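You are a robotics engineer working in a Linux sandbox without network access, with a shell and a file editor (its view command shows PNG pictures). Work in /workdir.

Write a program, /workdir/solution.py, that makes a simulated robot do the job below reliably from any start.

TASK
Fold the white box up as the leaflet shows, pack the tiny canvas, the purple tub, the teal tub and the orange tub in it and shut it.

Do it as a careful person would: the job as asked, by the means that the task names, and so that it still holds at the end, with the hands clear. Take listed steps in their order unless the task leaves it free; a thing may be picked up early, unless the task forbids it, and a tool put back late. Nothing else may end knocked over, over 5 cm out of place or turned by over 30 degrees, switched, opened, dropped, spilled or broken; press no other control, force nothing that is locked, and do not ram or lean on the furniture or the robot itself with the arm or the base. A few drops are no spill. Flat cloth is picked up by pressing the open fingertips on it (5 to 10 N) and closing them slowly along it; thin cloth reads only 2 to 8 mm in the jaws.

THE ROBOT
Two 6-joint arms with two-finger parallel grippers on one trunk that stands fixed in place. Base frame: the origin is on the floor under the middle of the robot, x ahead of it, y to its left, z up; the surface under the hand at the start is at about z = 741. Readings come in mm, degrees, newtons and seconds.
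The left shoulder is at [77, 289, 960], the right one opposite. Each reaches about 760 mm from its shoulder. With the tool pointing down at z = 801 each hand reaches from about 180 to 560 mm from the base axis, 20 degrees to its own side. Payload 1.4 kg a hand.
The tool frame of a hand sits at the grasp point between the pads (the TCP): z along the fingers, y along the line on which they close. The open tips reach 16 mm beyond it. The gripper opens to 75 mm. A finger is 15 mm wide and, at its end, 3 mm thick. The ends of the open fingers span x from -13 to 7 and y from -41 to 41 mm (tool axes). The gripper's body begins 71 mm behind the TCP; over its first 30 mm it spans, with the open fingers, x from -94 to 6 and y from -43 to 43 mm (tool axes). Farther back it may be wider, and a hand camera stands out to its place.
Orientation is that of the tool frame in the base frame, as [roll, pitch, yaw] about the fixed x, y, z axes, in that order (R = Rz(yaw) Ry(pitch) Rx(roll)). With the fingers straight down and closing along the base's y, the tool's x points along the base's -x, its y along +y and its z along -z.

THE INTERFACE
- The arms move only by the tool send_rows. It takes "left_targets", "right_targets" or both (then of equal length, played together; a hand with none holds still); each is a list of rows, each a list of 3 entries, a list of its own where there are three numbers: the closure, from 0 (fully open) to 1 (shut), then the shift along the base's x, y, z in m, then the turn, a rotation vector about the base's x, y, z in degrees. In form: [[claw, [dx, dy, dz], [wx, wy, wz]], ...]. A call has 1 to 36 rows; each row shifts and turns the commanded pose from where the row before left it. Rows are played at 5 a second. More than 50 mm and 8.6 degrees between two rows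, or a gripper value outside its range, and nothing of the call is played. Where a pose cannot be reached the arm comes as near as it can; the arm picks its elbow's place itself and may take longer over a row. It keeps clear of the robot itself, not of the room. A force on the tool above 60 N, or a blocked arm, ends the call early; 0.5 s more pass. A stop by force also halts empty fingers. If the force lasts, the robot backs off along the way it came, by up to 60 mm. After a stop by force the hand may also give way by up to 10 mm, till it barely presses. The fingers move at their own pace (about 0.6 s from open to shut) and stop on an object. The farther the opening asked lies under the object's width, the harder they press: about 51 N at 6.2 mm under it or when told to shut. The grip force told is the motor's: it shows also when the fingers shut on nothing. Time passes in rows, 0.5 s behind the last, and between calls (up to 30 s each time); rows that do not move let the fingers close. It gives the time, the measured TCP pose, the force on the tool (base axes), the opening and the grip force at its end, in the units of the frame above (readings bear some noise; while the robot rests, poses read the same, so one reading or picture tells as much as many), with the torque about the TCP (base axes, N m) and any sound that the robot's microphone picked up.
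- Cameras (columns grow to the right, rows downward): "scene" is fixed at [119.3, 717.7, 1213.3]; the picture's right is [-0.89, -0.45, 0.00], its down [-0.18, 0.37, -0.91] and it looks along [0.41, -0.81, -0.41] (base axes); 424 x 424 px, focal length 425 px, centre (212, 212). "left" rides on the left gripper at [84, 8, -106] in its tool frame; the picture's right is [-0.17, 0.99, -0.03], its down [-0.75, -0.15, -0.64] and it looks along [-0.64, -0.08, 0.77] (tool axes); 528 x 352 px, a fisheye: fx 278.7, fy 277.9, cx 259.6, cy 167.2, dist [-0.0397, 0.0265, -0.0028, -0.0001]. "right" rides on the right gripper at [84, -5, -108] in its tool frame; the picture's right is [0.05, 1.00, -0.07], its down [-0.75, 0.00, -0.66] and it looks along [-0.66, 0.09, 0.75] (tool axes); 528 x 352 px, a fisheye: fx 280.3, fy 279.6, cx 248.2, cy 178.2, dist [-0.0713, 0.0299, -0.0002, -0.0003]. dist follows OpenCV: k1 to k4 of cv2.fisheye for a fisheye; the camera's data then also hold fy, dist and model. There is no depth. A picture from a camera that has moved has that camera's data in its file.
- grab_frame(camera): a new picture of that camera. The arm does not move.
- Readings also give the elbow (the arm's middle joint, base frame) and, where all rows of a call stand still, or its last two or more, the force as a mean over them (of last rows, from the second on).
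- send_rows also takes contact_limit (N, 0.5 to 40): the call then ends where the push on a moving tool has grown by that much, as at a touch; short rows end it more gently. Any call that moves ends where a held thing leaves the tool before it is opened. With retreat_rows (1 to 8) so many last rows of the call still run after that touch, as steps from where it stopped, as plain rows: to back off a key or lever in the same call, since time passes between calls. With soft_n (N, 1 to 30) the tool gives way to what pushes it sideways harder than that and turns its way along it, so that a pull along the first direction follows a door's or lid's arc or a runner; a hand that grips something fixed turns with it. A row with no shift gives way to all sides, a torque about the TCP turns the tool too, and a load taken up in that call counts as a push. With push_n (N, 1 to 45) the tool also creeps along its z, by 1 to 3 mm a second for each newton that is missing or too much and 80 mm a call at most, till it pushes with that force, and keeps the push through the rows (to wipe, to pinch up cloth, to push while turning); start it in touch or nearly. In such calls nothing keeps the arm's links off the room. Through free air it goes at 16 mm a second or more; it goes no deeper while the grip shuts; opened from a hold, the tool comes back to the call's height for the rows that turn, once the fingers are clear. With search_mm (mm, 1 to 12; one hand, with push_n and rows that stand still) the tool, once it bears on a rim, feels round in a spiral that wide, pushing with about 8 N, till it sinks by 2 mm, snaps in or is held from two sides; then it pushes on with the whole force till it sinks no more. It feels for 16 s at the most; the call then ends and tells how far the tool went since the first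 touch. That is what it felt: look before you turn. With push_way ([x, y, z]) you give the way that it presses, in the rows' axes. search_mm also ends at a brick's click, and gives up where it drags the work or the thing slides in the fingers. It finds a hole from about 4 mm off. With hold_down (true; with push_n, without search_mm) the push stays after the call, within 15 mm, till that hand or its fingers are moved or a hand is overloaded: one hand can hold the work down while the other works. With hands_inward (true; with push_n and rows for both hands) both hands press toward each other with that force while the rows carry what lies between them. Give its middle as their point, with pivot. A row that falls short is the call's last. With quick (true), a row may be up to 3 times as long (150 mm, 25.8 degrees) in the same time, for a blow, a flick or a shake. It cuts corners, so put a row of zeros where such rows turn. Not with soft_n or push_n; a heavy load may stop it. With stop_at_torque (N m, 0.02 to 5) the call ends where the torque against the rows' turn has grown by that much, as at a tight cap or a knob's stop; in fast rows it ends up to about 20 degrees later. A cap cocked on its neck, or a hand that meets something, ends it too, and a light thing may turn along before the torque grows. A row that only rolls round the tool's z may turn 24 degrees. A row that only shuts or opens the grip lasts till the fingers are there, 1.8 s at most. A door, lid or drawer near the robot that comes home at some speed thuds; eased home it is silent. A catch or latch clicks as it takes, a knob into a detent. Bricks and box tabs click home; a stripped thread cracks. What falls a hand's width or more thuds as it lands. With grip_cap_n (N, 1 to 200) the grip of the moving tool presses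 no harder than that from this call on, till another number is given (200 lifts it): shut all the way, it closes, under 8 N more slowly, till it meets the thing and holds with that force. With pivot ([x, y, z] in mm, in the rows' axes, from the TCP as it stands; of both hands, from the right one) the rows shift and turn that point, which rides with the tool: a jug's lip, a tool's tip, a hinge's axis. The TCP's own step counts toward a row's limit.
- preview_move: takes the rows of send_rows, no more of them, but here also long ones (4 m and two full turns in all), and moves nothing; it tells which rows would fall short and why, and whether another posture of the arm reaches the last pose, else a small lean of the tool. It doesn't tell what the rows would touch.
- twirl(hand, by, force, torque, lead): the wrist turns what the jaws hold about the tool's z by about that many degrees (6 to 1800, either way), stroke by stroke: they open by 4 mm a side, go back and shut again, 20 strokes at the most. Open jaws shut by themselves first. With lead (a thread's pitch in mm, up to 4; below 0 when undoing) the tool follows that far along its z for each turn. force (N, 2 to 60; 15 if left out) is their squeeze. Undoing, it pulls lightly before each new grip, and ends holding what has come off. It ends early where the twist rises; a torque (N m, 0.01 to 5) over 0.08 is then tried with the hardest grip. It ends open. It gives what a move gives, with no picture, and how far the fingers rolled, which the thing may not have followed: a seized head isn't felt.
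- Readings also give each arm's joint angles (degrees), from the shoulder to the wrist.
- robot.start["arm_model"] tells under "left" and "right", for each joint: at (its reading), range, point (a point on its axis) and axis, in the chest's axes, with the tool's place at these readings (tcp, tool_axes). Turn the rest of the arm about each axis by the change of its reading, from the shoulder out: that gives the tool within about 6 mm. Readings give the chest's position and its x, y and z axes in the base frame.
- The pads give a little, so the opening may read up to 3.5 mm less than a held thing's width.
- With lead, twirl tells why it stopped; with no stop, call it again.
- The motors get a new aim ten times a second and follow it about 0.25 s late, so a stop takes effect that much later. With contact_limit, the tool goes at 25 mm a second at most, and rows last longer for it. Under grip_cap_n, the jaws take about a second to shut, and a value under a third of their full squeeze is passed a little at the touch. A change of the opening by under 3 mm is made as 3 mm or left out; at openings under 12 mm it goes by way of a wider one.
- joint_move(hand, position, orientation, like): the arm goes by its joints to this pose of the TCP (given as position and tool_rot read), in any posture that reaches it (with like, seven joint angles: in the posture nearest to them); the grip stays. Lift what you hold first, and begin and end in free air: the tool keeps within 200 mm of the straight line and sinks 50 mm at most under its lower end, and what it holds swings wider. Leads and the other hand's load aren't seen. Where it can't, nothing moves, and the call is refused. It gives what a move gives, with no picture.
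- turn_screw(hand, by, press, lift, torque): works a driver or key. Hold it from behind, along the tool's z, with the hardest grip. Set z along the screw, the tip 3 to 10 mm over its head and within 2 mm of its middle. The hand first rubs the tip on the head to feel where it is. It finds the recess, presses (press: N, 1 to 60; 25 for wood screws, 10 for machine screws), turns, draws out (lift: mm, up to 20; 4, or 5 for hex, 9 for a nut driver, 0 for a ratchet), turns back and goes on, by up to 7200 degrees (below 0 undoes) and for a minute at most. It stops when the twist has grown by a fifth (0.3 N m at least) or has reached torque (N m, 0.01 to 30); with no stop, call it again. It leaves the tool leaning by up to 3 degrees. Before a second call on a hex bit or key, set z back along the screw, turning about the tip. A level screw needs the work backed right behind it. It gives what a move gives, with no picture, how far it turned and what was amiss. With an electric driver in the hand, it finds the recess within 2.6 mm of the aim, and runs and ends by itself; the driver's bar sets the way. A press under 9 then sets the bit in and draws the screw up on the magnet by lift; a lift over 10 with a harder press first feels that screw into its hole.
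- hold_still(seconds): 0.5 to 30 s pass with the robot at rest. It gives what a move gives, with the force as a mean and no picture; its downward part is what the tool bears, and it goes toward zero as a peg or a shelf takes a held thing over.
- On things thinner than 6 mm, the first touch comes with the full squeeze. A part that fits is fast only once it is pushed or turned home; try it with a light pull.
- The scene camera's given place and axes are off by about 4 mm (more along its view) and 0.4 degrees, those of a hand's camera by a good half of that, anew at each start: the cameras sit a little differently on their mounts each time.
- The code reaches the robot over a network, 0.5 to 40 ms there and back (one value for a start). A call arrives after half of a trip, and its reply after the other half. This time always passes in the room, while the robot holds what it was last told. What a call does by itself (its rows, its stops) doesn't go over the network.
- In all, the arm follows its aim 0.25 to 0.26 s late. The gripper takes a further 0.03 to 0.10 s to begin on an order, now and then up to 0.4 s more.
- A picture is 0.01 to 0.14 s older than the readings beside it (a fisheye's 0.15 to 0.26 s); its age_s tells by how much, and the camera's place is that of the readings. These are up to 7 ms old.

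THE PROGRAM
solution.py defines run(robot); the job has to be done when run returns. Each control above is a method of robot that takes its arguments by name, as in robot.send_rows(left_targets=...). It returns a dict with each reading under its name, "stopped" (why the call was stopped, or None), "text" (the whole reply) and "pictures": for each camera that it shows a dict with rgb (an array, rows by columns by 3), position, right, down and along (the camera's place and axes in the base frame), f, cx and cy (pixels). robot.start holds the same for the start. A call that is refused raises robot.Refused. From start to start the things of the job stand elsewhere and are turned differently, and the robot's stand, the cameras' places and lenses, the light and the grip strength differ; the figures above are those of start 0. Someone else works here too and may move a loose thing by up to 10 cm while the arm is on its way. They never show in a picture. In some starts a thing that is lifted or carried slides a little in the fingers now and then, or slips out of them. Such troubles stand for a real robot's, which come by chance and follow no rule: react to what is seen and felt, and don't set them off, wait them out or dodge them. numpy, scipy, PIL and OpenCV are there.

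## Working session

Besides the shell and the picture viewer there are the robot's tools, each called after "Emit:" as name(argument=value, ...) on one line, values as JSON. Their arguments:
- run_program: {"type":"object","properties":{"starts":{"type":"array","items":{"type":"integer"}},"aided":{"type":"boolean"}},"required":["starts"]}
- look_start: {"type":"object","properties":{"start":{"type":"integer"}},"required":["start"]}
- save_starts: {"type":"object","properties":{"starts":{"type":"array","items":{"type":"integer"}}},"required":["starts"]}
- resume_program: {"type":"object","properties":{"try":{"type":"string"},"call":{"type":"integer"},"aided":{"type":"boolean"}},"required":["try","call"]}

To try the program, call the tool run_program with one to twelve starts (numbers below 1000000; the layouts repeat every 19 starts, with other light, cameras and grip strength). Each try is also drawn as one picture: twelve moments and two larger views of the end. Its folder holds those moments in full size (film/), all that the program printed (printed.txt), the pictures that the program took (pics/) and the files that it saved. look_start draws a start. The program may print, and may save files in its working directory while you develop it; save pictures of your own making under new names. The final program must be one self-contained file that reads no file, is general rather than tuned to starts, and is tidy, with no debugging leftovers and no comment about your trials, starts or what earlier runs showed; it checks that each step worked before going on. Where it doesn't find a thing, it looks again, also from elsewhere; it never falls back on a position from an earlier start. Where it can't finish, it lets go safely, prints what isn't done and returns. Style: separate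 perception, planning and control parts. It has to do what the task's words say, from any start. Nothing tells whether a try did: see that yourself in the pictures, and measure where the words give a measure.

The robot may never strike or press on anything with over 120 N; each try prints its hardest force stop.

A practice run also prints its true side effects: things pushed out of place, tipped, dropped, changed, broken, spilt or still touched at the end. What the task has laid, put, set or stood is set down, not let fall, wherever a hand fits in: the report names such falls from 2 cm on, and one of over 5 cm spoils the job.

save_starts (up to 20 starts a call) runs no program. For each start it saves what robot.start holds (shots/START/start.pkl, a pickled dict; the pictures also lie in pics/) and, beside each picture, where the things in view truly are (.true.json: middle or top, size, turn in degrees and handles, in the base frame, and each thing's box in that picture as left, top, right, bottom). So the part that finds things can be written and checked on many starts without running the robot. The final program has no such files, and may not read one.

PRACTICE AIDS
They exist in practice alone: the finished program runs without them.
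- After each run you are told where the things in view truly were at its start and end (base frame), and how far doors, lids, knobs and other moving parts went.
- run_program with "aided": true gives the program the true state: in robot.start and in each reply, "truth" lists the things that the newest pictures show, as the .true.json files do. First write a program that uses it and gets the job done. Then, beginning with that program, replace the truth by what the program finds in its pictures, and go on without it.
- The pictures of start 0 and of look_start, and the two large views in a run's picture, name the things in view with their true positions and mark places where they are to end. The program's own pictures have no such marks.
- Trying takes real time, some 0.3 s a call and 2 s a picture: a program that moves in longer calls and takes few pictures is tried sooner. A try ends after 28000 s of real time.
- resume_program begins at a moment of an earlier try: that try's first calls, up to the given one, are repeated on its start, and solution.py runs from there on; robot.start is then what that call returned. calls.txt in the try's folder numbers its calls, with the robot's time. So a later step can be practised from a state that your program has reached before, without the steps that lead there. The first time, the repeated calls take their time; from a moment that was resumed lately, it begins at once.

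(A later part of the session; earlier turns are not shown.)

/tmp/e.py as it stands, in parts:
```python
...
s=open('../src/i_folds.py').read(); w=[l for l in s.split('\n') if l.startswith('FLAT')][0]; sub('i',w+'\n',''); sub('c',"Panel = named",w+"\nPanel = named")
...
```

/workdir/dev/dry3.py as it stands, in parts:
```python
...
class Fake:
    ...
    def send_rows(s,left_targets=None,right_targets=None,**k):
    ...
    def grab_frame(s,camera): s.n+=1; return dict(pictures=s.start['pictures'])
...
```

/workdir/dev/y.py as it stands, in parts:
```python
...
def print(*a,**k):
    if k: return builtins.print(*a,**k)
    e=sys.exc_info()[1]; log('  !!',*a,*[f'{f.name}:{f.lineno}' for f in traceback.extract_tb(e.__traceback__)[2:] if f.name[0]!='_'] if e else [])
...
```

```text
truly, at the start (base frame, mm): white box middle [273.0, -55.0, 746.0], turned 167.0 degrees; tiny canvas middle [407.0, -257.0, 754.0], turned 60.0 degrees; white box inside top [273.0, -57.0, 747.0], turned 167.0 degrees; purple tub middle [446.0, -151.0, 761.0], turned -132.0 degrees; teal tub middle [502.0, -16.0, 761.0], turned 165.0 degrees; orange tub middle [475.0, 193.0, 761.0], turned 157.0 degrees; white box inner wall middle [310.0, 103.0, 746.0], turned to -0.0 degrees (shut 90.0, open 0.0); white box wall top middle [303.0, 75.0, 746.0], turned to -0.0 degrees (shut 90.0, open 0.0); white box left back ear middle [359.0, -183.0, 746.0], turned to 0.0 degrees (shut 90.0, open 0.0); white box front wall middle [297.0, 48.0, 746.0], turned to -0.0 degrees (shut 90.0, open 0.0); white box left lid wing middle [327.0, -284.0, 746.0], turned to 0.0 degrees (shut 90.0, open 0.0); white box left front ear middle [406.0, 23.0, 746.0], turned to -0.0 degrees (shut 90.0, open 0.0);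 white box right front ear middle [188.0, 73.0, 746.0], turned to -0.0 degrees (shut 90.0, open 0.0); white box back wall middle [250.0, -158.0, 746.0], turned to -0.0 degrees (shut 90.0, open 0.0); white box lid middle [227.0, -258.0, 746.0], turned to 0.0 degrees (shut 90.0, open 0.0); white box left side middle [383.0, -80.0, 746.0], turned to -0.0 degrees (shut 90.0, open 0.0)
truly, at the end (base frame, mm): white box wall top middle [372.0, 128.0, 799.0], turned to 82.0 degrees (shut 90.0, open 0.0); white box front wall middle [372.0, 130.0, 772.0], turned to 89.5 degrees (shut 90.0, open 0.0); white box inner wall middle [372.0, 125.0, 773.0], turned to 97.1 degrees (shut 90.0, open 0.0); white box back wall middle [372.0, -29.0, 772.0], turned to 89.8 degrees (shut 90.0, open 0.0); white box lid middle [372.0, 47.0, 796.0], turned to 92.1 degrees (shut 90.0, open 0.0); white box right lid wing middle [289.0, 50.0, 775.0], turned to 89.9 degrees (shut 90.0, open 0.0); white box right side middle [286.0, 50.0, 772.0], turned to 89.3 degrees (shut 90.0, open 0.0); white box left side middle [458.0, 50.0, 772.0], turned to 89.3 degrees (shut 90.0, open 0.0); leaflet middle [676.0, -98.0, 878.0], turned -95.0 degrees
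truly, parts that move: white box inner wall turns from 90 (shut) to 0 (open) degrees: -0 at the start, -0.1 to 130.6 on the way, 97.1 at the end; white box wall top turns from 90 (shut) to 0 (open) degrees: -0 at the start, -0 to 87.6 on the way, 82 at the end; white box left back ear turns from 90 (shut) to 0 (open) degrees: 0 at the start, -27.5 to 152 on the way, 89.9 at the end; white box front wall turns from 90 (shut) to 0 (open) degrees: -0 at the start, -0.1 to 90.5 on the way, 89.5 at the end; white box left lid wing turns from 90 (shut) to 0 (open) degrees: 0 at the start, 0 to 159.7 on the way, 88.5 at the end; white box left front ear turns from 90 (shut) to 0 (open) degrees: -0 at the start, -27.5 to 150 on the way, 89.6 at the end; white box right front ear turns from 90 (shut) to 0 (open) degrees: -0 at the start, -30.8 to 157.6 on the way, 89.6 at the end; white box back wall turns from 90 (shut) to 0 (open) degrees: -0 at the start, -1.1 to 90.6 on the way, 89.8 at the end
fold lid flaps: a move ended early: stopped in row 12 (right hand): the force on the tool passed its limit at 71 N (the readings are from after the stop); the commanded pose is now the measured one
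The box is folded, packed and shut.

start 70: the program ran to its end; ended at 1109 s after 681 calls; force stops 0; side effects: none; picture: runs/084_start70/film.png
truly, at the start (base frame, mm): white box middle [336.0, -132.0, 738.0], turned 169.0 degrees; tiny canvas middle [482.0, -311.0, 746.0], turned 100.0 degrees; white box inside top [336.0, -133.0, 739.0], turned 169.0 degrees; purple tub middle [513.0, -143.0, 752.0], turned -162.0 degrees; teal tub middle [426.0, 111.0, 752.0], turned 161.0 degrees; orange tub middle [538.0, -57.0, 752.0], turned 62.0 degrees; white box back wall middle [316.0, -236.0, 738.0], turned to -0.0 degrees (shut 90.0, open 0.0); white box right front ear middle [247.0, -6.0, 738.0], turned to -0.0 degrees (shut 90.0, open 0.0); white box left back ear middle [426.0, -256.0, 738.0], turned to 0.0 degrees (shut 90.0, open 0.0); white box inner wall middle [367.0, 27.0, 738.0], turned to -0.0 degrees (shut 90.0, open 0.0); white box wall top middle [362.0, 0.0, 738.0], turned to -0.0 degrees (shut 90.0, open 0.0); white box lid middle [297.0, -336.0, 738.0], turned to 0.0 degrees (shut 90.0, open 0.0); white box front wall middle [356.0, -28.0, 738.0], turned to -0.0 degrees (shut 90.0, open 0.0); white box left lid wing middle [397.0, -359.0, 738.0], turned to 0.0 degrees (shut 90.0, open 0.0); white box left side middle [446.0, -153.0, 738.0], turned to -0.0 degrees (shut 90.0, open 0.0); white box right back ear middle [207.0, -214.0, 738.0], turned to 0.0 degrees (shut 90.0, open 0.0)
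truly, at the end (base frame, mm): white box wall top middle [376.0, 138.0, 791.0], turned to 84.4 degrees (shut 90.0, open 0.0); white box back wall middle [377.0, -21.0, 764.0], turned to 87.8 degrees (shut 90.0, open 0.0); white box front wall middle [376.0, 140.0, 764.0], turned to 89.5 degrees (shut 90.0, open 0.0); white box inner wall middle [376.0, 135.0, 765.0], turned to 94.7 degrees (shut 90.0, open 0.0); white box lid middle [377.0, 54.0, 788.0], turned to 93.7 degrees (shut 90.0, open 0.0); white box right side middle [291.0, 59.0, 764.0], turned to 89.8 degrees (shut 90.0, open 0.0); white box left side middle [463.0, 61.0, 764.0], turned to 89.8 degrees (shut 90.0, open 0.0); leaflet middle [690.0, -202.0, 870.0], turned -98.0 degrees
truly, parts that move: white box back wall turns from 90 (shut) to 0 (open) degrees: -0 at the start, -2.4 to 90.5 on the way, 87.8 at the end; white box right front ear turns from 90 (shut) to 0 (open) degrees: -0 at the start, -31.9 to 158.1 on the way, 89.6 at the end; white box left back ear turns from 90 (shut) to 0 (open) degrees: 0 at the start, -28.9 to 154.5 on the way, 89.8 at the end; white box inner wall turns from 90 (shut) to 0 (open) degrees: -0 at the start, -0.1 to 129.3 on the way, 94.7 at the end; white box wall top turns from 90 (shut) to 0 (open) degrees: -0 at the start, -0 to 88.3 on the way, 84.4 at the end; white box lid turns from 90 (shut) to 0 (open) degrees: 0 at the start, -50.5 to 93.7 on the way, 93.7 at the end; white box front wall turns from 90 (shut) to 0 (open) degrees: -0 at the start, -2.7 to 90.5 on the way, 89.5 at the end; white box left lid wing turns from 90 (shut) to 0 (open) degrees: 0 at the start, 0 to 155.3 on the way, 88.1 at the end
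The box is folded, packed and shut.

start 71: the program ran to its end; ended at 1100 s after 682 calls; force stops 0; side effects: kit canvas was dropped, not set down; tiny canvas was let fall 12 cm into its place; picture: runs/084_start71/film.png
truly, at the start (base frame, mm): white box middle [350.0, 135.0, 749.0], turned 168.0 degrees; tiny canvas middle [433.0, -238.0, 757.0], turned -144.0 degrees; white box inside top [350.0, 134.0, 750.0], turned 168.0 degrees; purple tub middle [458.0, -75.0, 764.0], turned 113.0 degrees; teal tub middle [520.0, 38.0, 764.0], turned -88.0 degrees; orange tub middle [524.0, 121.0, 764.0], turned 96.0 degrees; white box right side middle [241.0, 159.0, 749.0], turned to -0.0 degrees (shut 90.0, open 0.0); white box back wall middle [328.0, 32.0, 749.0], turned to -0.0 degrees (shut 90.0, open 0.0); white box right back ear middle [219.0, 56.0, 749.0], turned to 0.0 degrees (shut 90.0, open 0.0); white box front wall middle [373.0, 238.0, 749.0], turned to -0.0 degrees (shut 90.0, open 0.0); white box right front ear middle [264.0, 263.0, 749.0], turned to -0.0 degrees (shut 90.0, open 0.0); white box left side middle [460.0, 111.0, 749.0], turned to -0.0 degrees (shut 90.0, open 0.0); white box wall top middle [379.0, 266.0, 749.0], turned to -0.0 degrees (shut 90.0, open 0.0); white box left back ear middle [437.0, 8.0, 749.0], turned to 0.0 degrees (shut 90.0, open 0.0); white box lid middle [306.0, -68.0, 749.0], turned to 0.0 degrees (shut 90.0, open 0.0); white box right lid wing middle [204.0, -49.0, 749.0], turned to 0.0 degrees (shut 90.0, open 0.0)
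truly, at the end (base frame, mm): tiny canvas middle [326.0, -313.0, 757.0], turned 178.0 degrees; white box wall top middle [378.0, 143.0, 802.0], turned to 85.2 degrees (shut 90.0, open 0.0); white box front wall middle [378.0, 145.0, 775.0], turned to 89.5 degrees (shut 90.0, open 0.0); white box back wall middle [375.0, -15.0, 775.0], turned to 87.7 degrees (shut 90.0, open 0.0); white box inner wall middle [378.0, 140.0, 776.0], turned to 94.0 degrees (shut 90.0, open 0.0); white box lid flap middle [378.0, 136.0, 778.0], turned to 87.2 degrees (shut 90.0, open 0.0); white box lid middle [377.0, 60.0, 801.0], turned to 92.6 degrees (shut 90.0, open 0.0); white box right lid wing middle [294.0, 65.0, 780.0], turned to 90.0 degrees (shut 90.0, open 0.0); white box right side middle [291.0, 67.0, 775.0], turned to 90.2 degrees (shut 90.0, open 0.0); white box left side middle [463.0, 63.0, 775.0], turned to 89.4 degrees (shut 90.0, open 0.0); leaflet middle [683.0, -101.0, 881.0], turned -100.0 degrees
truly, parts that move: white box right side turns from 90 (shut) to 0 (open) degrees: -0 at the start, -0 to 154.7 on the way, 90.2 at the end; white box back wall turns from 90 (shut) to 0 (open) degrees: -0 at the start, -1.8 to 90.6 on the way, 87.7 at the end; white box right back ear turns from 90 (shut) to 0 (open) degrees: 0 at the start, -34.8 to 164.5 on the way, 89.9 at the end; white box front wall turns from 90 (shut) to 0 (open) degrees: -0 at the start, -0.1 to 90.5 on the way, 89.5 at the end; white box right front ear turns from 90 (shut) to 0 (open) degrees: -0 at the start, -34.2 to 157.7 on the way, 89.6 at the end; white box left side turns from 90 (shut) to 0 (open) degrees: -0 at the start, -0 to 155.9 on the way, 89.4 at the end; white box wall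 top turns from 90 (shut) to 0 (open) degrees: -0 at the start, -0 to 89.3 on the way, 85.2 at the end; white box left back ear turns from 90 (shut) to 0 (open) degrees: 0 at the start, -38.5 to 151 on the way, 90 at the end
The box is folded, packed and shut.

start 72: the program ran to its end; ended at 1282 s after 793 calls; force stops 0; side effects: none; picture: runs/084_start72/film.png
truly, at the start (base frame, mm): white box middle [472.0, 23.0, 744.0], turned 175.0 degrees; tiny canvas middle [656.0, 30.0, 752.0], turned -28.0 degrees; white box inside top [472.0, 22.0, 745.0], turned 175.0 degrees; purple tub middle [658.0, -52.0, 758.0], turned 112.0 degrees; teal tub middle [659.0, -138.0, 758.0], turned -110.0 degrees; orange tub middle [662.0, 207.0, 758.0], turned -11.0 degrees; white box right front ear middle [370.0, 138.0, 744.0], turned to -0.0 degrees (shut 90.0, open 0.0); white box inner wall middle [486.0, 184.0, 744.0], turned to -0.0 degrees (shut 90.0, open 0.0); white box wall top middle [483.0, 156.0, 744.0], turned to -0.0 degrees (shut 90.0, open 0.0); white box front wall middle [481.0, 128.0, 744.0], turned to -0.0 degrees (shut 90.0, open 0.0); white box right side middle [360.0, 32.0, 744.0], turned to -0.0 degrees (shut 90.0, open 0.0); white box right lid wing middle [352.0, -179.0, 744.0], turned to 0.0 degrees (shut 90.0, open 0.0); white box right back ear middle [352.0, -73.0, 744.0], turned to 0.0 degrees (shut 90.0, open 0.0); white box lid middle [455.0, -184.0, 744.0], turned to 0.0 degrees (shut 90.0, open 0.0); white box back wall middle [463.0, -83.0, 744.0], turned to -0.0 degrees (shut 90.0, open 0.0); white box left front ear middle [592.0, 120.0, 744.0], turned to -0.0 degrees (shut 90.0, open 0.0)
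truly, at the end (base frame, mm): white box wall top middle [381.0, 165.0, 796.0], turned to 85.0 degrees (shut 90.0, open 0.0); white box front wall middle [381.0, 167.0, 770.0], turned to 89.5 degrees (shut 90.0, open 0.0); white box lid flap middle [381.0, 158.0, 775.0], turned to 87.7 degrees (shut 90.0, open 0.0); white box inner wall middle [381.0, 162.0, 771.0], turned to 94.2 degrees (shut 90.0, open 0.0); white box back wall middle [387.0, 6.0, 770.0], turned to 87.7 degrees (shut 90.0, open 0.0); white box lid middle [384.0, 81.0, 796.0], turned to 92.1 degrees (shut 90.0, open 0.0); white box left side middle [470.0, 90.0, 770.0], turned to 89.5 degrees (shut 90.0, open 0.0); white box right lid wing middle [301.0, 82.0, 776.0], turned to 89.4 degrees (shut 90.0, open 0.0); white box right side middle [298.0, 84.0, 770.0], turned to 89.8 degrees (shut 90.0, open 0.0); leaflet middle [828.0, -74.0, 876.0], turned -101.0 degrees
truly, parts that move: white box right front ear turns from 90 (shut) to 0 (open) degrees: -0 at the start, -28.5 to 158.1 on the way, 89.6 at the end; white box inner wall turns from 90 (shut) to 0 (open) degrees: -0 at the start, -0.1 to 129 on the way, 94.2 at the end; white box wall top turns from 90 (shut) to 0 (open) degrees: -0 at the start, -0.1 to 89.6 on the way, 85 at the end; white box front wall turns from 90 (shut) to 0 (open) degrees: -0 at the start, -0.1 to 90.5 on the way, 89.5 at the end; white box right side turns from 90 (shut) to 0 (open) degrees: -0 at the start, -0 to 154 on the way, 89.8 at the end; white box right lid wing turns from 90 (shut) to 0 (open) degrees: 0 at the start, 0 to 160.3 on the way, 89.4 at the end; white box right back ear turns from 90 (shut) to 0 (open) degrees: 0 at the start, -28.7 to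 163.8 on the way, 89.5 at the end; white box lid turns from 90 (shut) to 0 (open) degrees: 0 at the start, -50.2 to 93.4 on the way, 92.1 at the end
The box is folded, packed and shut.

start 73: the program ran to its end; ended at 1085 s after 666 calls; force stops 0; side effects: none; picture: runs/084_start73/film.png
truly, at the start (base frame, mm): white box middle [272.0, 103.0, 744.0], turned 180.0 degrees; tiny canvas middle [488.0, -49.0, 751.0], turned 84.0 degrees; white box inside top [272.0, 102.0, 745.0], turned 180.0 degrees; purple tub middle [498.0, 31.0, 758.0], turned -117.0 degrees; teal tub middle [476.0, 125.0, 758.0], turned -47.0 degrees; orange tub middle [506.0, -223.0, 758.0], turned 93.0 degrees; white box left front ear middle [385.0, 209.0, 744.0], turned to -0.0 degrees (shut 90.0, open 0.0); white box left lid wing middle [374.0, -109.0, 744.0], turned to 0.0 degrees (shut 90.0, open 0.0); white box left side middle [384.0, 102.0, 744.0], turned to -0.0 degrees (shut 90.0, open 0.0); white box front wall middle [273.0, 209.0, 744.0], turned to -0.0 degrees (shut 90.0, open 0.0); white box lid flap middle [270.0, -203.0, 744.0], turned to 0.0 degrees (shut 90.0, open 0.0); white box wall top middle [273.0, 237.0, 744.0], turned to -0.0 degrees (shut 90.0, open 0.0); white box lid middle [271.0, -105.0, 744.0], turned to 0.0 degrees (shut 90.0, open 0.0); white box inner wall middle [273.0, 265.0, 744.0], turned to -0.0 degrees (shut 90.0, open 0.0); white box left back ear middle [383.0, -3.0, 744.0], turned to 0.0 degrees (shut 90.0, open 0.0); white box back wall middle [272.0, -3.0, 744.0], turned to -0.0 degrees (shut 90.0, open 0.0)
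truly, at the end (base frame, mm): white box wall top middle [358.0, 180.0, 797.0], turned to 82.9 degrees (shut 90.0, open 0.0); white box front wall middle [358.0, 182.0, 770.0], turned to 89.5 degrees (shut 90.0, open 0.0); white box inner wall middle [358.0, 177.0, 771.0], turned to 96.2 degrees (shut 90.0, open 0.0); white box back wall middle [362.0, 23.0, 770.0], turned to 90.0 degrees (shut 90.0, open 0.0); white box lid middle [361.0, 99.0, 793.0], turned to 92.3 degrees (shut 90.0, open 0.0); white box left side middle [447.0, 105.0, 770.0], turned to 89.4 degrees (shut 90.0, open 0.0); white box right side middle [274.0, 100.0, 770.0], turned to 89.4 degrees (shut 90.0, open 0.0); leaflet middle [674.0, -49.0, 876.0], turned -82.0 degrees
truly, parts that move: white box left front ear turns from 90 (shut) to 0 (open) degrees: -0 at the start, -34.6 to 145.2 on the way, 89.6 at the end; white box left lid wing turns from 90 (shut) to 0 (open) degrees: 0 at the start, 0 to 160.4 on the way, 89.6 at the end; white box left side turns from 90 (shut) to 0 (open) degrees: -0 at the start, -0 to 154.5 on the way, 89.4 at the end; white box front wall turns from 90 (shut) to 0 (open) degrees: -0 at the start, -0 to 90.5 on the way, 89.5 at the end; white box lid flap turns from 90 (shut) to 0 (open) degrees: 0 at the start, 0 to 122.8 on the way, 87.9 at the end; white box wall top turns from 90 (shut) to 0 (open) degrees: -0 at the start, -0 to 87.8 on the way, 82.9 at the end; white box lid turns from 90 (shut) to 0 (open) degrees: 0 at the start, -50.8 to 92.3 on the way, 92.3 at the end; white box inner wall turns from 90 (shut) to 0 (open) degrees: -0 at the start, -0.2 to 126.4 on the way, 96.2 at the end
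The box is folded, packed and shut.

start 74: the program ran to its end; ended at 1027 s after 621 calls; force stops 0; side effects: none; picture: runs/084_start74/film.png
truly, at the start (base frame, mm): white box middle [394.0, 122.0, 738.0], turned -168.0 degrees; tiny canvas middle [579.0, -180.0, 745.0], turned -136.0 degrees; white box inside top [394.0, 121.0, 739.0], turned -168.0 degrees; purple tub middle [600.0, -79.0, 752.0], turned 132.0 degrees; teal tub middle [607.0, 5.0, 752.0], turned 87.0 degrees; orange tub middle [616.0, 168.0, 752.0], turned -83.0 degrees; white box front wall middle [371.0, 225.0, 738.0], turned to -0.0 degrees (shut 90.0, open 0.0); white box right lid wing middle [338.0, -107.0, 738.0], turned to 0.0 degrees (shut 90.0, open 0.0); white box wall top middle [365.0, 253.0, 738.0], turned to -0.0 degrees (shut 90.0, open 0.0); white box lid flap middle [458.0, -177.0, 738.0], turned to 0.0 degrees (shut 90.0, open 0.0); white box right front ear middle [262.0, 202.0, 738.0], turned to -0.0 degrees (shut 90.0, open 0.0); white box right side middle [284.0, 98.0, 738.0], turned to -0.0 degrees (shut 90.0, open 0.0); white box inner wall middle [359.0, 280.0, 738.0], turned to -0.0 degrees (shut 90.0, open 0.0); white box lid middle [437.0, -81.0, 738.0], turned to 0.0 degrees (shut 90.0, open 0.0); white box left front ear middle [480.0, 250.0, 738.0], turned to -0.0 degrees (shut 90.0, open 0.0); white box left side middle [503.0, 146.0, 738.0], turned to -0.0 degrees (shut 90.0, open 0.0)
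truly, at the end (base frame, mm): white box wall top middle [378.0, 156.0, 790.0], turned to 85.5 degrees (shut 90.0, open 0.0); white box back wall middle [381.0, -1.0, 764.0], turned to 90.0 degrees (shut 90.0, open 0.0); white box front wall middle [378.0, 158.0, 764.0], turned to 89.5 degrees (shut 90.0, open 0.0); white box inner wall middle [378.0, 153.0, 764.0], turned to 93.7 degrees (shut 90.0, open 0.0); white box lid middle [380.0, 75.0, 787.0], turned to 92.2 degrees (shut 90.0, open 0.0); white box right side middle [293.0, 76.0, 764.0], turned to 89.4 degrees (shut 90.0, open 0.0); white box left side middle [466.0, 80.0, 764.0], turned to 89.4 degrees (shut 90.0, open 0.0); leaflet middle [777.0, -110.0, 869.0], turned -89.0 degrees
truly, parts that move: white box front wall turns from 90 (shut) to 0 (open) degrees: -0 at the start, -0.3 to 90.5 on the way, 89.5 at the end; white box right lid wing turns from 90 (shut) to 0 (open) degrees: 0 at the start, 0 to 164.1 on the way, 90.3 at the end; white box wall top turns from 90 (shut) to 0 (open) degrees: -0 at the start, -0 to 89.5 on the way, 85.5 at the end; white box lid flap turns from 90 (shut) to 0 (open) degrees: 0 at the start, 0 to 120.5 on the way, 88 at the end; white box right front ear turns from 90 (shut) to 0 (open) degrees: -0 at the start, -30.7 to 157.7 on the way, 89.6 at the end; white box right side turns from 90 (shut) to 0 (open) degrees: -0 at the start, -0 to 153.6 on the way, 89.4 at the end; white box inner wall turns from 90 (shut) to 0 (open) degrees: -0 at the start, -0.2 to 128.4 on the way, 93.7 at the end; white box lid turns from 90 (shut) to 0 (open) degrees: 0 at the start, -51.1 to 92.2 on the way, 92.2 at the end
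The box is folded, packed and shut.

start 75: the program ran to its end; ended at 1036 s after 622 calls; force stops 0; side effects: none; picture: runs/084_start75/film.png
truly, at the start (base frame, mm): white box middle [315.0, 19.0, 732.0], turned 176.0 degrees; tiny canvas middle [576.0, -160.0, 739.0], turned 78.0 degrees; white box inside top [315.0, 18.0, 733.0], turned 176.0 degrees; purple tub middle [505.0, -183.0, 746.0], turned 8.0 degrees; teal tub middle [545.0, 184.0, 746.0], turned -16.0 degrees; orange tub middle [508.0, -88.0, 746.0], turned 115.0 degrees; white box front wall middle [322.0, 125.0, 732.0], turned to -0.0 degrees (shut 90.0, open 0.0); white box wall top middle [324.0, 153.0, 732.0], turned to -0.0 degrees (shut 90.0, open 0.0); white box inner wall middle [326.0, 181.0, 732.0], turned to -0.0 degrees (shut 90.0, open 0.0); white box right front ear middle [211.0, 133.0, 732.0], turned to -0.0 degrees (shut 90.0, open 0.0); white box left front ear middle [434.0, 118.0, 732.0], turned to -0.0 degrees (shut 90.0, open 0.0); white box right side middle [203.0, 27.0, 732.0], turned to -0.0 degrees (shut 90.0, open 0.0); white box left side middle [427.0, 12.0, 732.0], turned to -0.0 degrees (shut 90.0, open 0.0); white box lid flap middle [295.0, -285.0, 732.0], turned to 0.0 degrees (shut 90.0, open 0.0); white box back wall middle [308.0, -86.0, 732.0], turned to -0.0 degrees (shut 90.0, open 0.0); white box right back ear middle [197.0, -78.0, 732.0], turned to 0.0 degrees (shut 90.0, open 0.0)
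truly, at the end (base frame, mm): white box wall top middle [352.0, 164.0, 784.0], turned to 84.1 degrees (shut 90.0, open 0.0); white box front wall middle [352.0, 166.0, 758.0], turned to 89.5 degrees (shut 90.0, open 0.0); white box inner wall middle [352.0, 161.0, 759.0], turned to 95.1 degrees (shut 90.0, open 0.0); white box back wall middle [354.0, 7.0, 758.0], turned to 90.0 degrees (shut 90.0, open 0.0); white box lid middle [353.0, 83.0, 781.0], turned to 92.3 degrees (shut 90.0, open 0.0); white box left side middle [439.0, 87.0, 758.0], turned to 89.4 degrees (shut 90.0, open 0.0); white box right side middle [267.0, 85.0, 758.0], turned to 89.4 degrees (shut 90.0, open 0.0); leaflet middle [745.0, -62.0, 864.0], turned -89.0 degrees
truly, parts that move: white box front wall turns from 90 (shut) to 0 (open) degrees: -0 at the start, -0.3 to 90.5 on the way, 89.5 at the end; white box wall top turns from 90 (shut) to 0 (open) degrees: -0 at the start, -0 to 88.3 on the way, 84.1 at the end; white box inner wall turns from 90 (shut) to 0 (open) degrees: -0 at the start, -0.1 to 128 on the way, 95.1 at the end; white box right front ear turns from 90 (shut) to 0 (open) degrees: -0 at the start, -33.5 to 157.9 on the way, 89.6 at the end; white box left front ear turns from 90 (shut) to 0 (open) degrees: -0 at the start, -34 to 146 on the way, 89.6 at the end; white box right side turns from 90 (shut) to 0 (open) degrees: -0 at the start, -0 to 154.2 on the way, 89.4 at the end; white box left side turns from 90 (shut) to 0 (open) degrees: -0 at the start, -0 to 154.5 on the way, 89.4 at the end; white box lid flap turns from 90 (shut) to 0 (open) degrees: 0 at the start, 0 to 120.1 on the way, 87.9 at the end
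The box is folded, packed and shut.

start 76: the program ran to its end; ended at 1053 s after 652 calls; force stops 0; side effects: none; picture: runs/084_start76/film.png
truly, at the start (base frame, mm): white box middle [419.0, 14.0, 742.0], turned -178.0 degrees; tiny canvas middle [610.0, 36.0, 750.0], turned 74.0 degrees; white box inside top [419.0, 13.0, 743.0], turned -178.0 degrees; purple tub middle [638.0, -117.0, 756.0], turned -65.0 degrees; teal tub middle [730.0, 181.0, 756.0], turned -159.0 degrees; orange tub middle [679.0, -1.0, 756.0], turned 34.0 degrees; white box right front ear middle [304.0, 117.0, 742.0], turned to -0.0 degrees (shut 90.0, open 0.0); white box right lid wing middle [322.0, -200.0, 742.0], turned to 0.0 degrees (shut 90.0, open 0.0); white box lid middle [424.0, -194.0, 742.0], turned to 0.0 degrees (shut 90.0, open 0.0); white box right back ear middle [310.0, -94.0, 742.0], turned to 0.0 degrees (shut 90.0, open 0.0); white box back wall middle [422.0, -92.0, 742.0], turned to -0.0 degrees (shut 90.0, open 0.0); white box front wall middle [416.0, 120.0, 742.0], turned to -0.0 degrees (shut 90.0, open 0.0); white box wall top middle [415.0, 148.0, 742.0], turned to -0.0 degrees (shut 90.0, open 0.0); white box right side middle [307.0, 11.0, 742.0], turned to -0.0 degrees (shut 90.0, open 0.0); white box inner wall middle [414.0, 176.0, 742.0], turned to -0.0 degrees (shut 90.0, open 0.0); white box lid flap middle [427.0, -291.0, 742.0], turned to 0.0 degrees (shut 90.0, open 0.0)
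truly, at the end (base frame, mm): white box wall top middle [387.0, 139.0, 794.0], turned to 83.0 degrees (shut 90.0, open 0.0); white box back wall middle [387.0, -18.0, 768.0], turned to 90.0 degrees (shut 90.0, open 0.0); white box front wall middle [387.0, 141.0, 768.0], turned to 89.5 degrees (shut 90.0, open 0.0); white box inner wall middle [387.0, 136.0, 769.0], turned to 96.1 degrees (shut 90.0, open 0.0); white box lid middle [387.0, 58.0, 791.0], turned to 92.3 degrees (shut 90.0, open 0.0); white box right side middle [301.0, 61.0, 768.0], turned to 89.6 degrees (shut 90.0, open 0.0); white box left side middle [474.0, 62.0, 768.0], turned to 89.4 degrees (shut 90.0, open 0.0); leaflet middle [822.0, -124.0, 874.0], turned -99.0 degrees
truly, parts that move: white box right front ear turns from 90 (shut) to 0 (open) degrees: -0 at the start, -27.5 to 157.4 on the way, 89.6 at the end; white box right lid wing turns from 90 (shut) to 0 (open) degrees: 0 at the start, 0 to 164.4 on the way, 90.1 at the end; white box lid turns from 90 (shut) to 0 (open) degrees: 0 at the start, -51.7 to 92.3 on the way, 92.3 at the end; white box right back ear turns from 90 (shut) to 0 (open) degrees: 0 at the start, -28 to 163.8 on the way, 90.4 at the end; white box back wall turns from 90 (shut) to 0 (open) degrees: -0 at the start, -7.4 to 90.6 on the way, 90 at the end; white box front wall turns from 90 (shut) to 0 (open) degrees: -0 at the start, -0.1 to 90.6 on the way, 89.5 at the end; white box wall top turns from 90 (shut) to 0 (open) degrees: -0 at the start, -0 to 87.6 on the way, 83 at the end; white box right side turns from 90 (shut) to 0 (open) degrees: -0 at the start, -0 to 152.9 on the way, 89.6 at the end
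The box is folded, packed and shut.

start 77: the program ran to its end; ended at 1136 s after 706 calls; force stops 0; side effects: none; picture: runs/084_start77/film.png
truly, at the start (base frame, mm): white box middle [263.0, 85.0, 751.0], turned -176.0 degrees; tiny canvas middle [532.0, -3.0, 758.0], turned -102.0 degrees; white box inside top [263.0, 84.0, 752.0], turned -176.0 degrees; purple tub middle [451.0, 254.0, 764.0], turned -33.0 degrees; teal tub middle [555.0, -87.0, 764.0], turned -154.0 degrees; orange tub middle [428.0, 118.0, 764.0], turned 31.0 degrees; white box left front ear middle [366.0, 200.0, 751.0], turned to -0.0 degrees (shut 90.0, open 0.0); white box lid middle [279.0, -122.0, 751.0], turned to 0.0 degrees (shut 90.0, open 0.0); white box left lid wing middle [382.0, -117.0, 751.0], turned to 0.0 degrees (shut 90.0, open 0.0); white box back wall middle [271.0, -20.0, 751.0], turned to -0.0 degrees (shut 90.0, open 0.0); white box front wall middle [255.0, 191.0, 751.0], turned to -0.0 degrees (shut 90.0, open 0.0); white box left back ear middle [382.0, -11.0, 751.0], turned to 0.0 degrees (shut 90.0, open 0.0); white box wall top middle [253.0, 219.0, 751.0], turned to -0.0 degrees (shut 90.0, open 0.0); white box left side middle [375.0, 94.0, 751.0], turned to -0.0 degrees (shut 90.0, open 0.0); white box inner wall middle [250.0, 247.0, 751.0], turned to -0.0 degrees (shut 90.0, open 0.0); white box lid flap middle [286.0, -219.0, 751.0], turned to 0.0 degrees (shut 90.0, open 0.0)
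truly, at the end (base frame, mm): white box wall top middle [364.0, 167.0, 803.0], turned to 83.4 degrees (shut 90.0, open 0.0); white box back wall middle [371.0, 9.0, 777.0], turned to 87.6 degrees (shut 90.0, open 0.0); white box front wall middle [364.0, 170.0, 777.0], turned to 89.5 degrees (shut 90.0, open 0.0); white box lid flap middle [364.0, 161.0, 783.0], turned to 88.3 degrees (shut 90.0, open 0.0); white box lid middle [368.0, 84.0, 804.0], turned to 91.4 degrees (shut 90.0, open 0.0); white box right side middle [281.0, 86.0, 777.0], turned to 89.5 degrees (shut 90.0, open 0.0); white box left side middle [454.0, 94.0, 777.0], turned to 89.5 degrees (shut 90.0, open 0.0); leaflet middle [700.0, 72.0, 883.0], turned -78.0 degrees
truly, parts that move: white box left front ear turns from 90 (shut) to 0 (open) degrees: -0 at the start, -30.4 to 153.2 on the way, 89.6 at the end; white box lid turns from 90 (shut) to 0 (open) degrees: 0 at the start, -50.5 to 92.1 on the way, 91.4 at the end; white box left lid wing turns from 90 (shut) to 0 (open) degrees: 0 at the start, 0 to 160.6 on the way, 88.5 at the end; white box back wall turns from 90 (shut) to 0 (open) degrees: -0 at the start, -3.8 to 90.5 on the way, 87.6 at the end; white box front wall turns from 90 (shut) to 0 (open) degrees: -0 at the start, -1.7 to 90.5 on the way, 89.5 at the end; white box left back ear turns from 90 (shut) to 0 (open) degrees: 0 at the start, -30.6 to 154.2 on the way, 89.5 at the end; white box wall top turns from 90 (shut) to 0 (open) degrees: -0 at the start, -0 to 88.5 on the way, 83.4 at the end; white box left side turns from 90 (shut) to 0 (open) degrees: -0 at the start, -0 to 154.9 on the way, 89.5 at the end
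The box is folded, packed and shut.
```

```bash
cd /workdir/dev && cat ps.py; ls ../runs/084_start68; sed -n '505,545p' ../runs/084_start68/calls.txt | cut -c1-170
```

```text
import sys,glob,cv2,numpy as np
from sheet import rundir
d=rundir(sys.argv[1]); ims=[]; k=float(sys.argv[3]) if len(sys.argv)>3 else .7; n=int(sys.argv[4]) if len(sys.argv)>4 else 4
for i in eval(sys.argv[2]):
    f=glob.glob(f'{d}/pics/{i:03d}_*.png')[0]; im=cv2.imread(f); im=im[36:388] if 'scene' in f else im[::-1,::-1]
    im=cv2.resize(np.pad(im,((0,0),(0,528-im.shape[1]),(0,0))),None,fx=k,fy=k,interpolation=cv2.INTER_AREA); cv2.putText(im,f.split('/')[-1][:-4],(3,14),0,.5,(0,255,255)); ims.append(im)
ims+=[ims[0]*0]*(-len(ims)%n); cv2.imwrite('/workdir/v/s.png',np.vstack([np.hstack(ims[i:i+n]) for i in range(0,len(ims),n)]))
calls.txt
film
film.png
pics
printed.txt
solution.py
505 853.7 s send_rows
506 854.8 s send_rows
507 855.8 s send_rows
508 856.9 s send_rows
509 858.5 s send_rows
510 859.4 s send_rows
511 864.2 s send_rows
512 864.2 s grab_frame
513 864.3 s grab_frame
514 864.3 s grab_frame
515 866.9 s send_rows
516 869.9 s send_rows
517 869.9 s grab_frame
518 870.0 s grab_frame
519 870.0 s grab_frame
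520 873.7 s send_rows
521 878.1 s send_rows
522 878.1 s grab_frame
523 881.5 s send_rows
524 882.5 s send_rows
525 883.8 s send_rows
526 884.7 s send_rows
527 888.0 s send_rows
528 889.0 s send_rows
529 895.7 s send_rows
530 896.6 s send_rows
531 897.5 s send_rows
532 898.5 s send_rows
533 899.4 s send_rows
534 900.5 s send_rows
535 901.7 s send_rows
536 902.6 s send_rows
537 902.6 s grab_frame
538 909.2 s send_rows
539 913.2 s send_rows
540 913.3 s grab_frame
541 914.4 s send_rows
542 915.4 s send_rows
543 916.3 s send_rows
544 917.2 s send_rows
545 918.6 s send_rows
```

```bash
cd /workdir/dev && ls ../runs/084_start68/pics/*.png | tail -32 | xargs -n1 basename | tr '\n' ' '; echo; ls ../runs/084_start71/pics/*.png | tail -32 | xargs -n1 basename | tr '\n' ' '; python3 ps.py 84:68 "[522,537]" 1 2; cp ../v/s.png /tmp/a.png
```

```text
514_scene.png 517_left.png 518_right.png 519_scene.png 543_right.png 544_left.png 545_scene.png 548_left.png 549_right.png 550_scene.png 553_right.png 568_right.png 571_left.png 589_left.png 592_right.png 610_right.png 614_left.png 629_left.png 631_left.png 632_left.png 633_left.png 636_left.png 637_right.png 638_scene.png 656_left.png 657_right.png 658_scene.png 668_left.png 669_right.png 670_scene.png 678_left.png 679_right.png 
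568_right.png 569_scene.png 572_right.png 589_right.png 591_right.png 593_right.png 597_left.png 600_right.png 601_scene.png 604_left.png 607_right.png 608_scene.png 610_right.png 626_right.png 629_left.png 648_left.png 650_left.png 666_left.png 668_left.png 669_left.png 670_left.png 673_left.png 674_right.png 675_scene.png 694_left.png 695_right.png 696_scene.png 706_left.png 707_right.png 708_scene.png 716_left.png 717_right.png Traceback (most recent call last):
  File "/workdir/dev/ps.py", line 5, in <module>
    f=glob.glob(f'{d}/pics/{i:03d}_*.png')[0]; im=cv2.imread(f); im=im[36:388] if 'scene' in f else im[::-1,::-1]
      ~~~~~~~~~~~~~~~~~~~~~~~~~~~~~~~~~~~~^^^
IndexError: list index out of range
```

```bash
cd /workdir/dev && python3 ps.py 84:68 "[553,568,589,610,629,631]" 0.8 3
```

```text
(no output)
```

View /workdir/v/s.png

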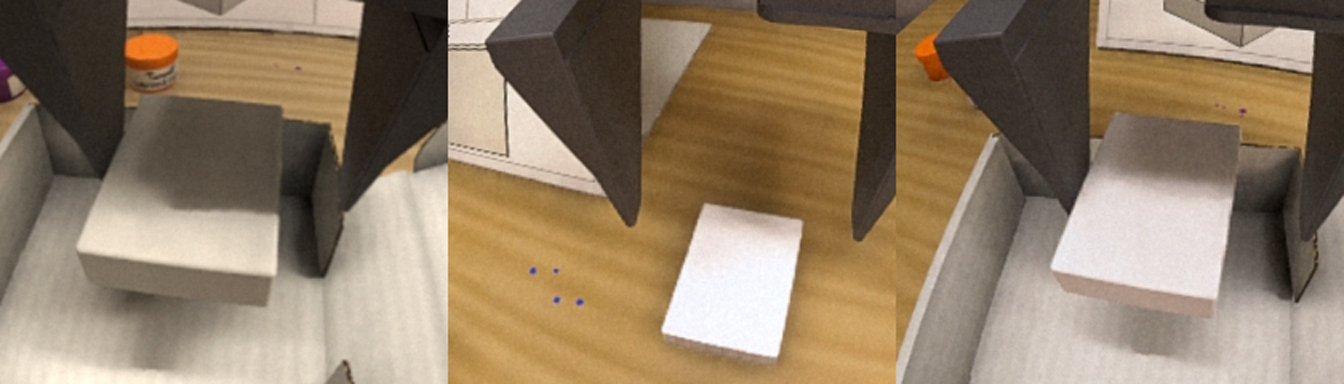

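```bash
cd /workdir/dev && ls ../runs/084_start71/pics/*.png | tail -42 | head -12 | xargs -n1 basename | tr '\n' ' '; python3 - <<'E'
import cv2,numpy as np
a=cv2.imread('../runs/084_start68/pics/568_right.png')[::-1,::-1][60:300,100:380]
b=cv2.imread('../runs/084_start71/pics/589_right.png')[::-1,::-1][60:300,100:380]
c=cv2.imread('../runs/084_start71/pics/572_right.png')[::-1,::-1][60:300,100:380]
cv2.imwrite('../v/s.png',cv2.resize(np.hstack([a,c,b]),None,fx=1.6,fy=1.6,interpolation=cv2.INTER_CUBIC))
E
cat ../src/f_things.py | sed -n 1,121p
```

```text
529_right.png 530_left.png 531_scene.png 535_left.png 536_right.png 537_scene.png 562_right.png 563_left.png 564_scene.png 567_left.png 568_right.png 569_scene.png 

# ==================================================================== perception: table and things

CANVAS = 'tiny canvas'
LID_TINTS = {'purple tub': vec(0.8, 0.9), 'teal tub': vec(-1.1, 0.05), 'orange tub': vec(0.7, -1.0)}
THINGS = [CANVAS, *LID_TINTS]
SIZES = {CANVAS: vec(71, 50, 17), **dict.fromkeys(LID_TINTS, vec(43, 43, 30))}
Place = namedtuple('Place', 'p yaw')  # the middle of a thing's foot, and the azimuth of its length


def foot_outline(name, place):
    """Points round a thing's foot, for the largest of its kind."""
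    ring = np.c_[cos(np.arange(0, 360, 15)), sin(np.arange(0, 360, 15)), np.zeros(24)]
    if name == CANVAS:
        ring /= abs(ring).max(1, keepdims=True)
    return place.p + ring * SIZES[name] * 0.54 @ rot_z(place.yaw).T


class Table:
    """The table's colour and extent, and what stands on it for good, from views of it with the flat blank."""

    def __init__(self, views, blank):
        self.level, under = blank.origin[2], footprint(blank)
        maps = [(view.name, *from_above(view, self.level)) for view in views]
        self.card, self.wood = ({camera: np.median(np.vstack([colours[seen & part] for name, colours, seen in maps if name == camera]), 0)
                                 for camera in {view.name for view in views}}
                                for part in (distance_to(~under) > 8, abs(distance_to(under) - 24) < 16))
        count = sum(seen for _, _, seen in maps)
        share = sum(seen & self.is_wood(name, colours) for name, colours, seen in maps) / (count + 0.1)
        labels, _ = ndimage.label(ndimage.binary_opening((share > 0.72) & (distance_to(under) > 6), np.ones((5, 5))))
        self.edges = ConvexHull(GROUND[np.isin(labels, labels[(distance_to(under) < 16) & (labels > 0)])]).equations
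        covered = (share < 0.3) & (count > 1) & (self.inside(GROUND - [150, 0]) > 30) & (distance_to(under) > 20)
        self.taken = ndimage.binary_dilation(ndimage.binary_opening(covered, np.ones((22, 30))), iterations=8, mask=covered)
        self.bare = (distance_to((share > 0.6) | under) < 40) & (self.inside(GROUND) > 0)
        foot = ground_at(self.level)[self.taken & ~ndimage.binary_erosion(self.taken, border_value=1)][::3]
        self.walls = np.vstack([foot + vec(0.3, 0, 1) * height for height in range(0, 280, 25)])  # the leaflet leans back

    def is_wood(self, camera, colours):
        wood, card = self.wood[camera], self.card[camera]
        light = colours.sum(-1) / wood.sum()
        return (norm(tint(colours) - tint(wood)) < 0.45 * norm(tint(wood) - tint(card)) + 0.02) & (light > 0.35) & (light < 1.8)

    def inside(self, points):
        """How far points lie from the table's edge."""
        return -(points[..., :2] @ self.edges[:, :2].T + self.edges[:, 2]).max(-1)

    def likeness(self, name, camera, colours, cell, boxed):
        """From 0 to 1, how much colours look like the top of a thing rather than like card or, outside the box, wood."""
        tints, wood = tint(colours) - tint(self.card[camera]), tint(self.wood[camera]) - tint(self.card[camera])
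        light = colours.max(-1) / (cv2.blur(colours.max(-1), (int(100 / cell),) * 2) + 10)
        lit = np.clip((light - (0.6 if name in (CANVAS, 'orange tub') else 0.2)) * 5, 0, 1)
        if name == CANVAS:
            return np.clip(1.3 - norm(tints) / norm(wood), 0, 1) * lit
        lid = LID_TINTS[name]
        off_wood, off_card = ((tints - other) @ (lid - other) / norm(lid - other) ** 2 for other in (wood, 0 * wood))
        return np.clip(np.where(boxed, 1.5 * off_card, np.minimum(off_wood, off_card)) * 2.5 - 0.5, 0, 1) * lit


def find_thing(name, views, table, box):
    """Looks all over the table for a thing. Gives its place, or None."""
    rough, _ = match_thing(name, views, table, box)
    place, score = match_thing(name, views, table, box, rough.p, 12)
    return place if score > 0.5 else None


def match_thing(name, views, table, box, near=None, span=35):
    """The place that looks most like a thing's top, near a point or anywhere, and how much it does (about 0 to 1)."""
    cell = 3.0 if near is None else 1.0
    low, high = (vec(150, -640), vec(850, 520)) if near is None else (near[:2] - span - 45, near[:2] + span + 45)
    plane = np.stack(np.meshgrid(*(np.arange(a, b, cell) for a, b in zip(low, high)), table.level + SIZES[name][2], indexing='ij'), -1)[:, :, 0]
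    plane[..., 2] -= 5 * (name != CANVAS)  # a tub's wall shows some of its colour too
    likeness, slopes, weights, boxed = 0, 0, 1e-6, abs(box.local(plane)[..., :2]).max(-1) < 76
    for view in views:
        colours, coarse = sample(view.smooth, view.project(plane)), plane[1::3, 1::3]
        seen = view.sees(coarse)
        seen[seen] = ~box.hides(coarse[seen], view.p)
        sharpness = (view.p[2] - table.level) / 300 * (300 / norm(plane - view.p)) ** 2
        weight = ndimage.minimum_filter(cv2.resize(seen.astype(np.uint8), plane.shape[1::-1]), 3) * sharpness
        slope = np.dstack(np.gradient(cv2.GaussianBlur(np.log(colours[..., 2] + 30), (0, 0), 1), cell))
        slopes = slopes + weight[..., None] * slope / (norm(slope)[..., None] + 0.015)
        likeness, weights = likeness + weight * table.likeness(name, view.name, colours, cell, boxed), weights + weight
    likeness, slopes = likeness / (weights + 0.03), slopes / (weights[..., None] + 0.03)
    if name == CANVAS:
        score, index, yaw = best_rectangle(likeness, slopes, SIZES[name][:2] / cell, 2.5 * cell)
    else:
        match = cv2.GaussianBlur(likeness, (0, 0), 11 / cell) - cv2.GaussianBlur(likeness, (0, 0), 30 / cell)
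        score, index, yaw = match.max() / 0.6, np.unravel_index(match.argmax(), match.shape), 0.0
    return Place(vec(*plane[index][:2], table.level), yaw), score


def best_rectangle(likeness, slopes, size, step):
    """The score, cell and azimuth of the rectangle that is brighter than its surroundings along all four edges."""
    best, reach = (-1.0,), int(size[0] * 0.7)
    filled, slopes = cv2.blur(likeness, (int(size[1] * 0.7),) * 2), slopes.astype(np.float32)
    offsets = np.dstack(np.mgrid[-reach:reach + 1, -reach:reach + 1])
    for yaw, scale in product(np.arange(0, 180, step), (0.92, 0.97, 1.02, 1.07)):
        edges = []
        for k in range(4):
            out, along = rot_z(yaw + 90 * k)[:2, :2].T
            line = np.clip(1.2 - abs(offsets @ out - size[k % 2] * scale / 2), 0, 1) * (abs(offsets @ along) < size[1 - k % 2] * 0.42)
            edges.append(cv2.filter2D(slopes @ np.float32(-out), -1, line / line.sum(), borderType=cv2.BORDER_CONSTANT))
        match = filled * (0.5 * np.mean(edges, 0) + np.min(edges, 0))
        best = max(best, (match.max(), np.unravel_index(match.argmax(), match.shape), yaw))
    return best


class World:
    """What is known of the table and the things on it."""

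    def __init__(self):
        self.box, self.table, self.things = None, None, {}

    @property
    def level(self):
        return self.box.origin[2] if self.box else TABLE_LEVEL

    def obstacles(self, without=None):
        points = self.box.points([name for name in NAMES if not carries(without, name)]) if self.box else np.zeros((0, 3))
        things = [foot_outline(name, place) + Z * SIZES[name][2] for name, place in self.things.items() if name != without]
        return np.vstack([points[points[:, 2] > self.level + 8][::2], *things, *([self.table.walls] if self.table else [])])
```

View /workdir/v/s.png

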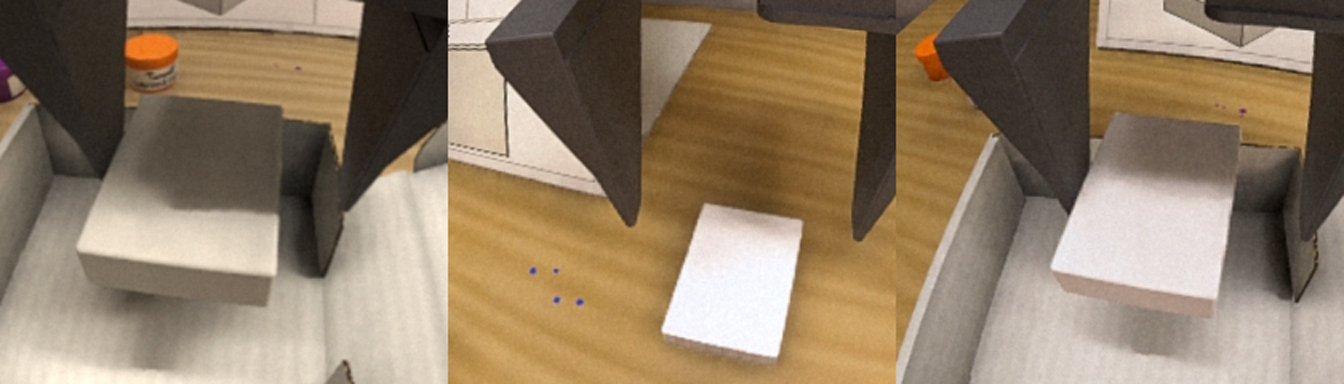

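```bash
cd /workdir && grep -n grab_frame runs/084_start71/calls.txt | awk -F: '$1>530 && $1<575' | cut -d: -f2 | tr '\n' ';'; cat > solution.py <<'E'
import numpy as np
def show(tag,r):
    c=[t for t in r.get('truth',[]) if 'canvas' in str(t.get('name',t))]
    print(tag,r['right_position'],r['right_tool_rot'],'gap',r['right_finger_gap'],'grip',r['right_grip_force'],'F',r['right_contact_force'],r.get('stopped'),[{k:v for k,v in t.items() if k not in('box','name')} for t in c][:1])
def run(robot):
    r=robot.start; show('start',r); print(r['text'][:300])
    g=robot.grab_frame(camera='right'); print([t for t in g.get('truth',[]) if 'canvas' in str(t)])
    c=1-min(r['right_finger_gap']+14,75)/75
    show('open',robot.send_rows(right_targets=[[c,[0,0,0],[0,0,0]]]*2,grip_cap_n=200))
    g=robot.grab_frame(camera='right'); print([t for t in g.get('truth',[]) if 'canvas' in str(t)])
    show('up',robot.send_rows(right_targets=[[c,[0,0,0.015],[0,0,0]]]*2))
    g=robot.grab_frame(camera='right'); print([t for t in g.get('truth',[]) if 'canvas' in str(t)])
E
```

```text
531 873.6 s grab_frame;534 879.3 s grab_frame;535 879.3 s grab_frame;536 879.3 s grab_frame;539 887.7 s grab_frame;556 914.5 s grab_frame;558 922.0 s grab_frame;560 923.9 s grab_frame;563 928.7 s grab_frame;566 933.7 s grab_frame;567 933.8 s grab_frame;570 938.8 s grab_frame;573 943.4 s grab_frame;574 943.4 s grab_frame;
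```

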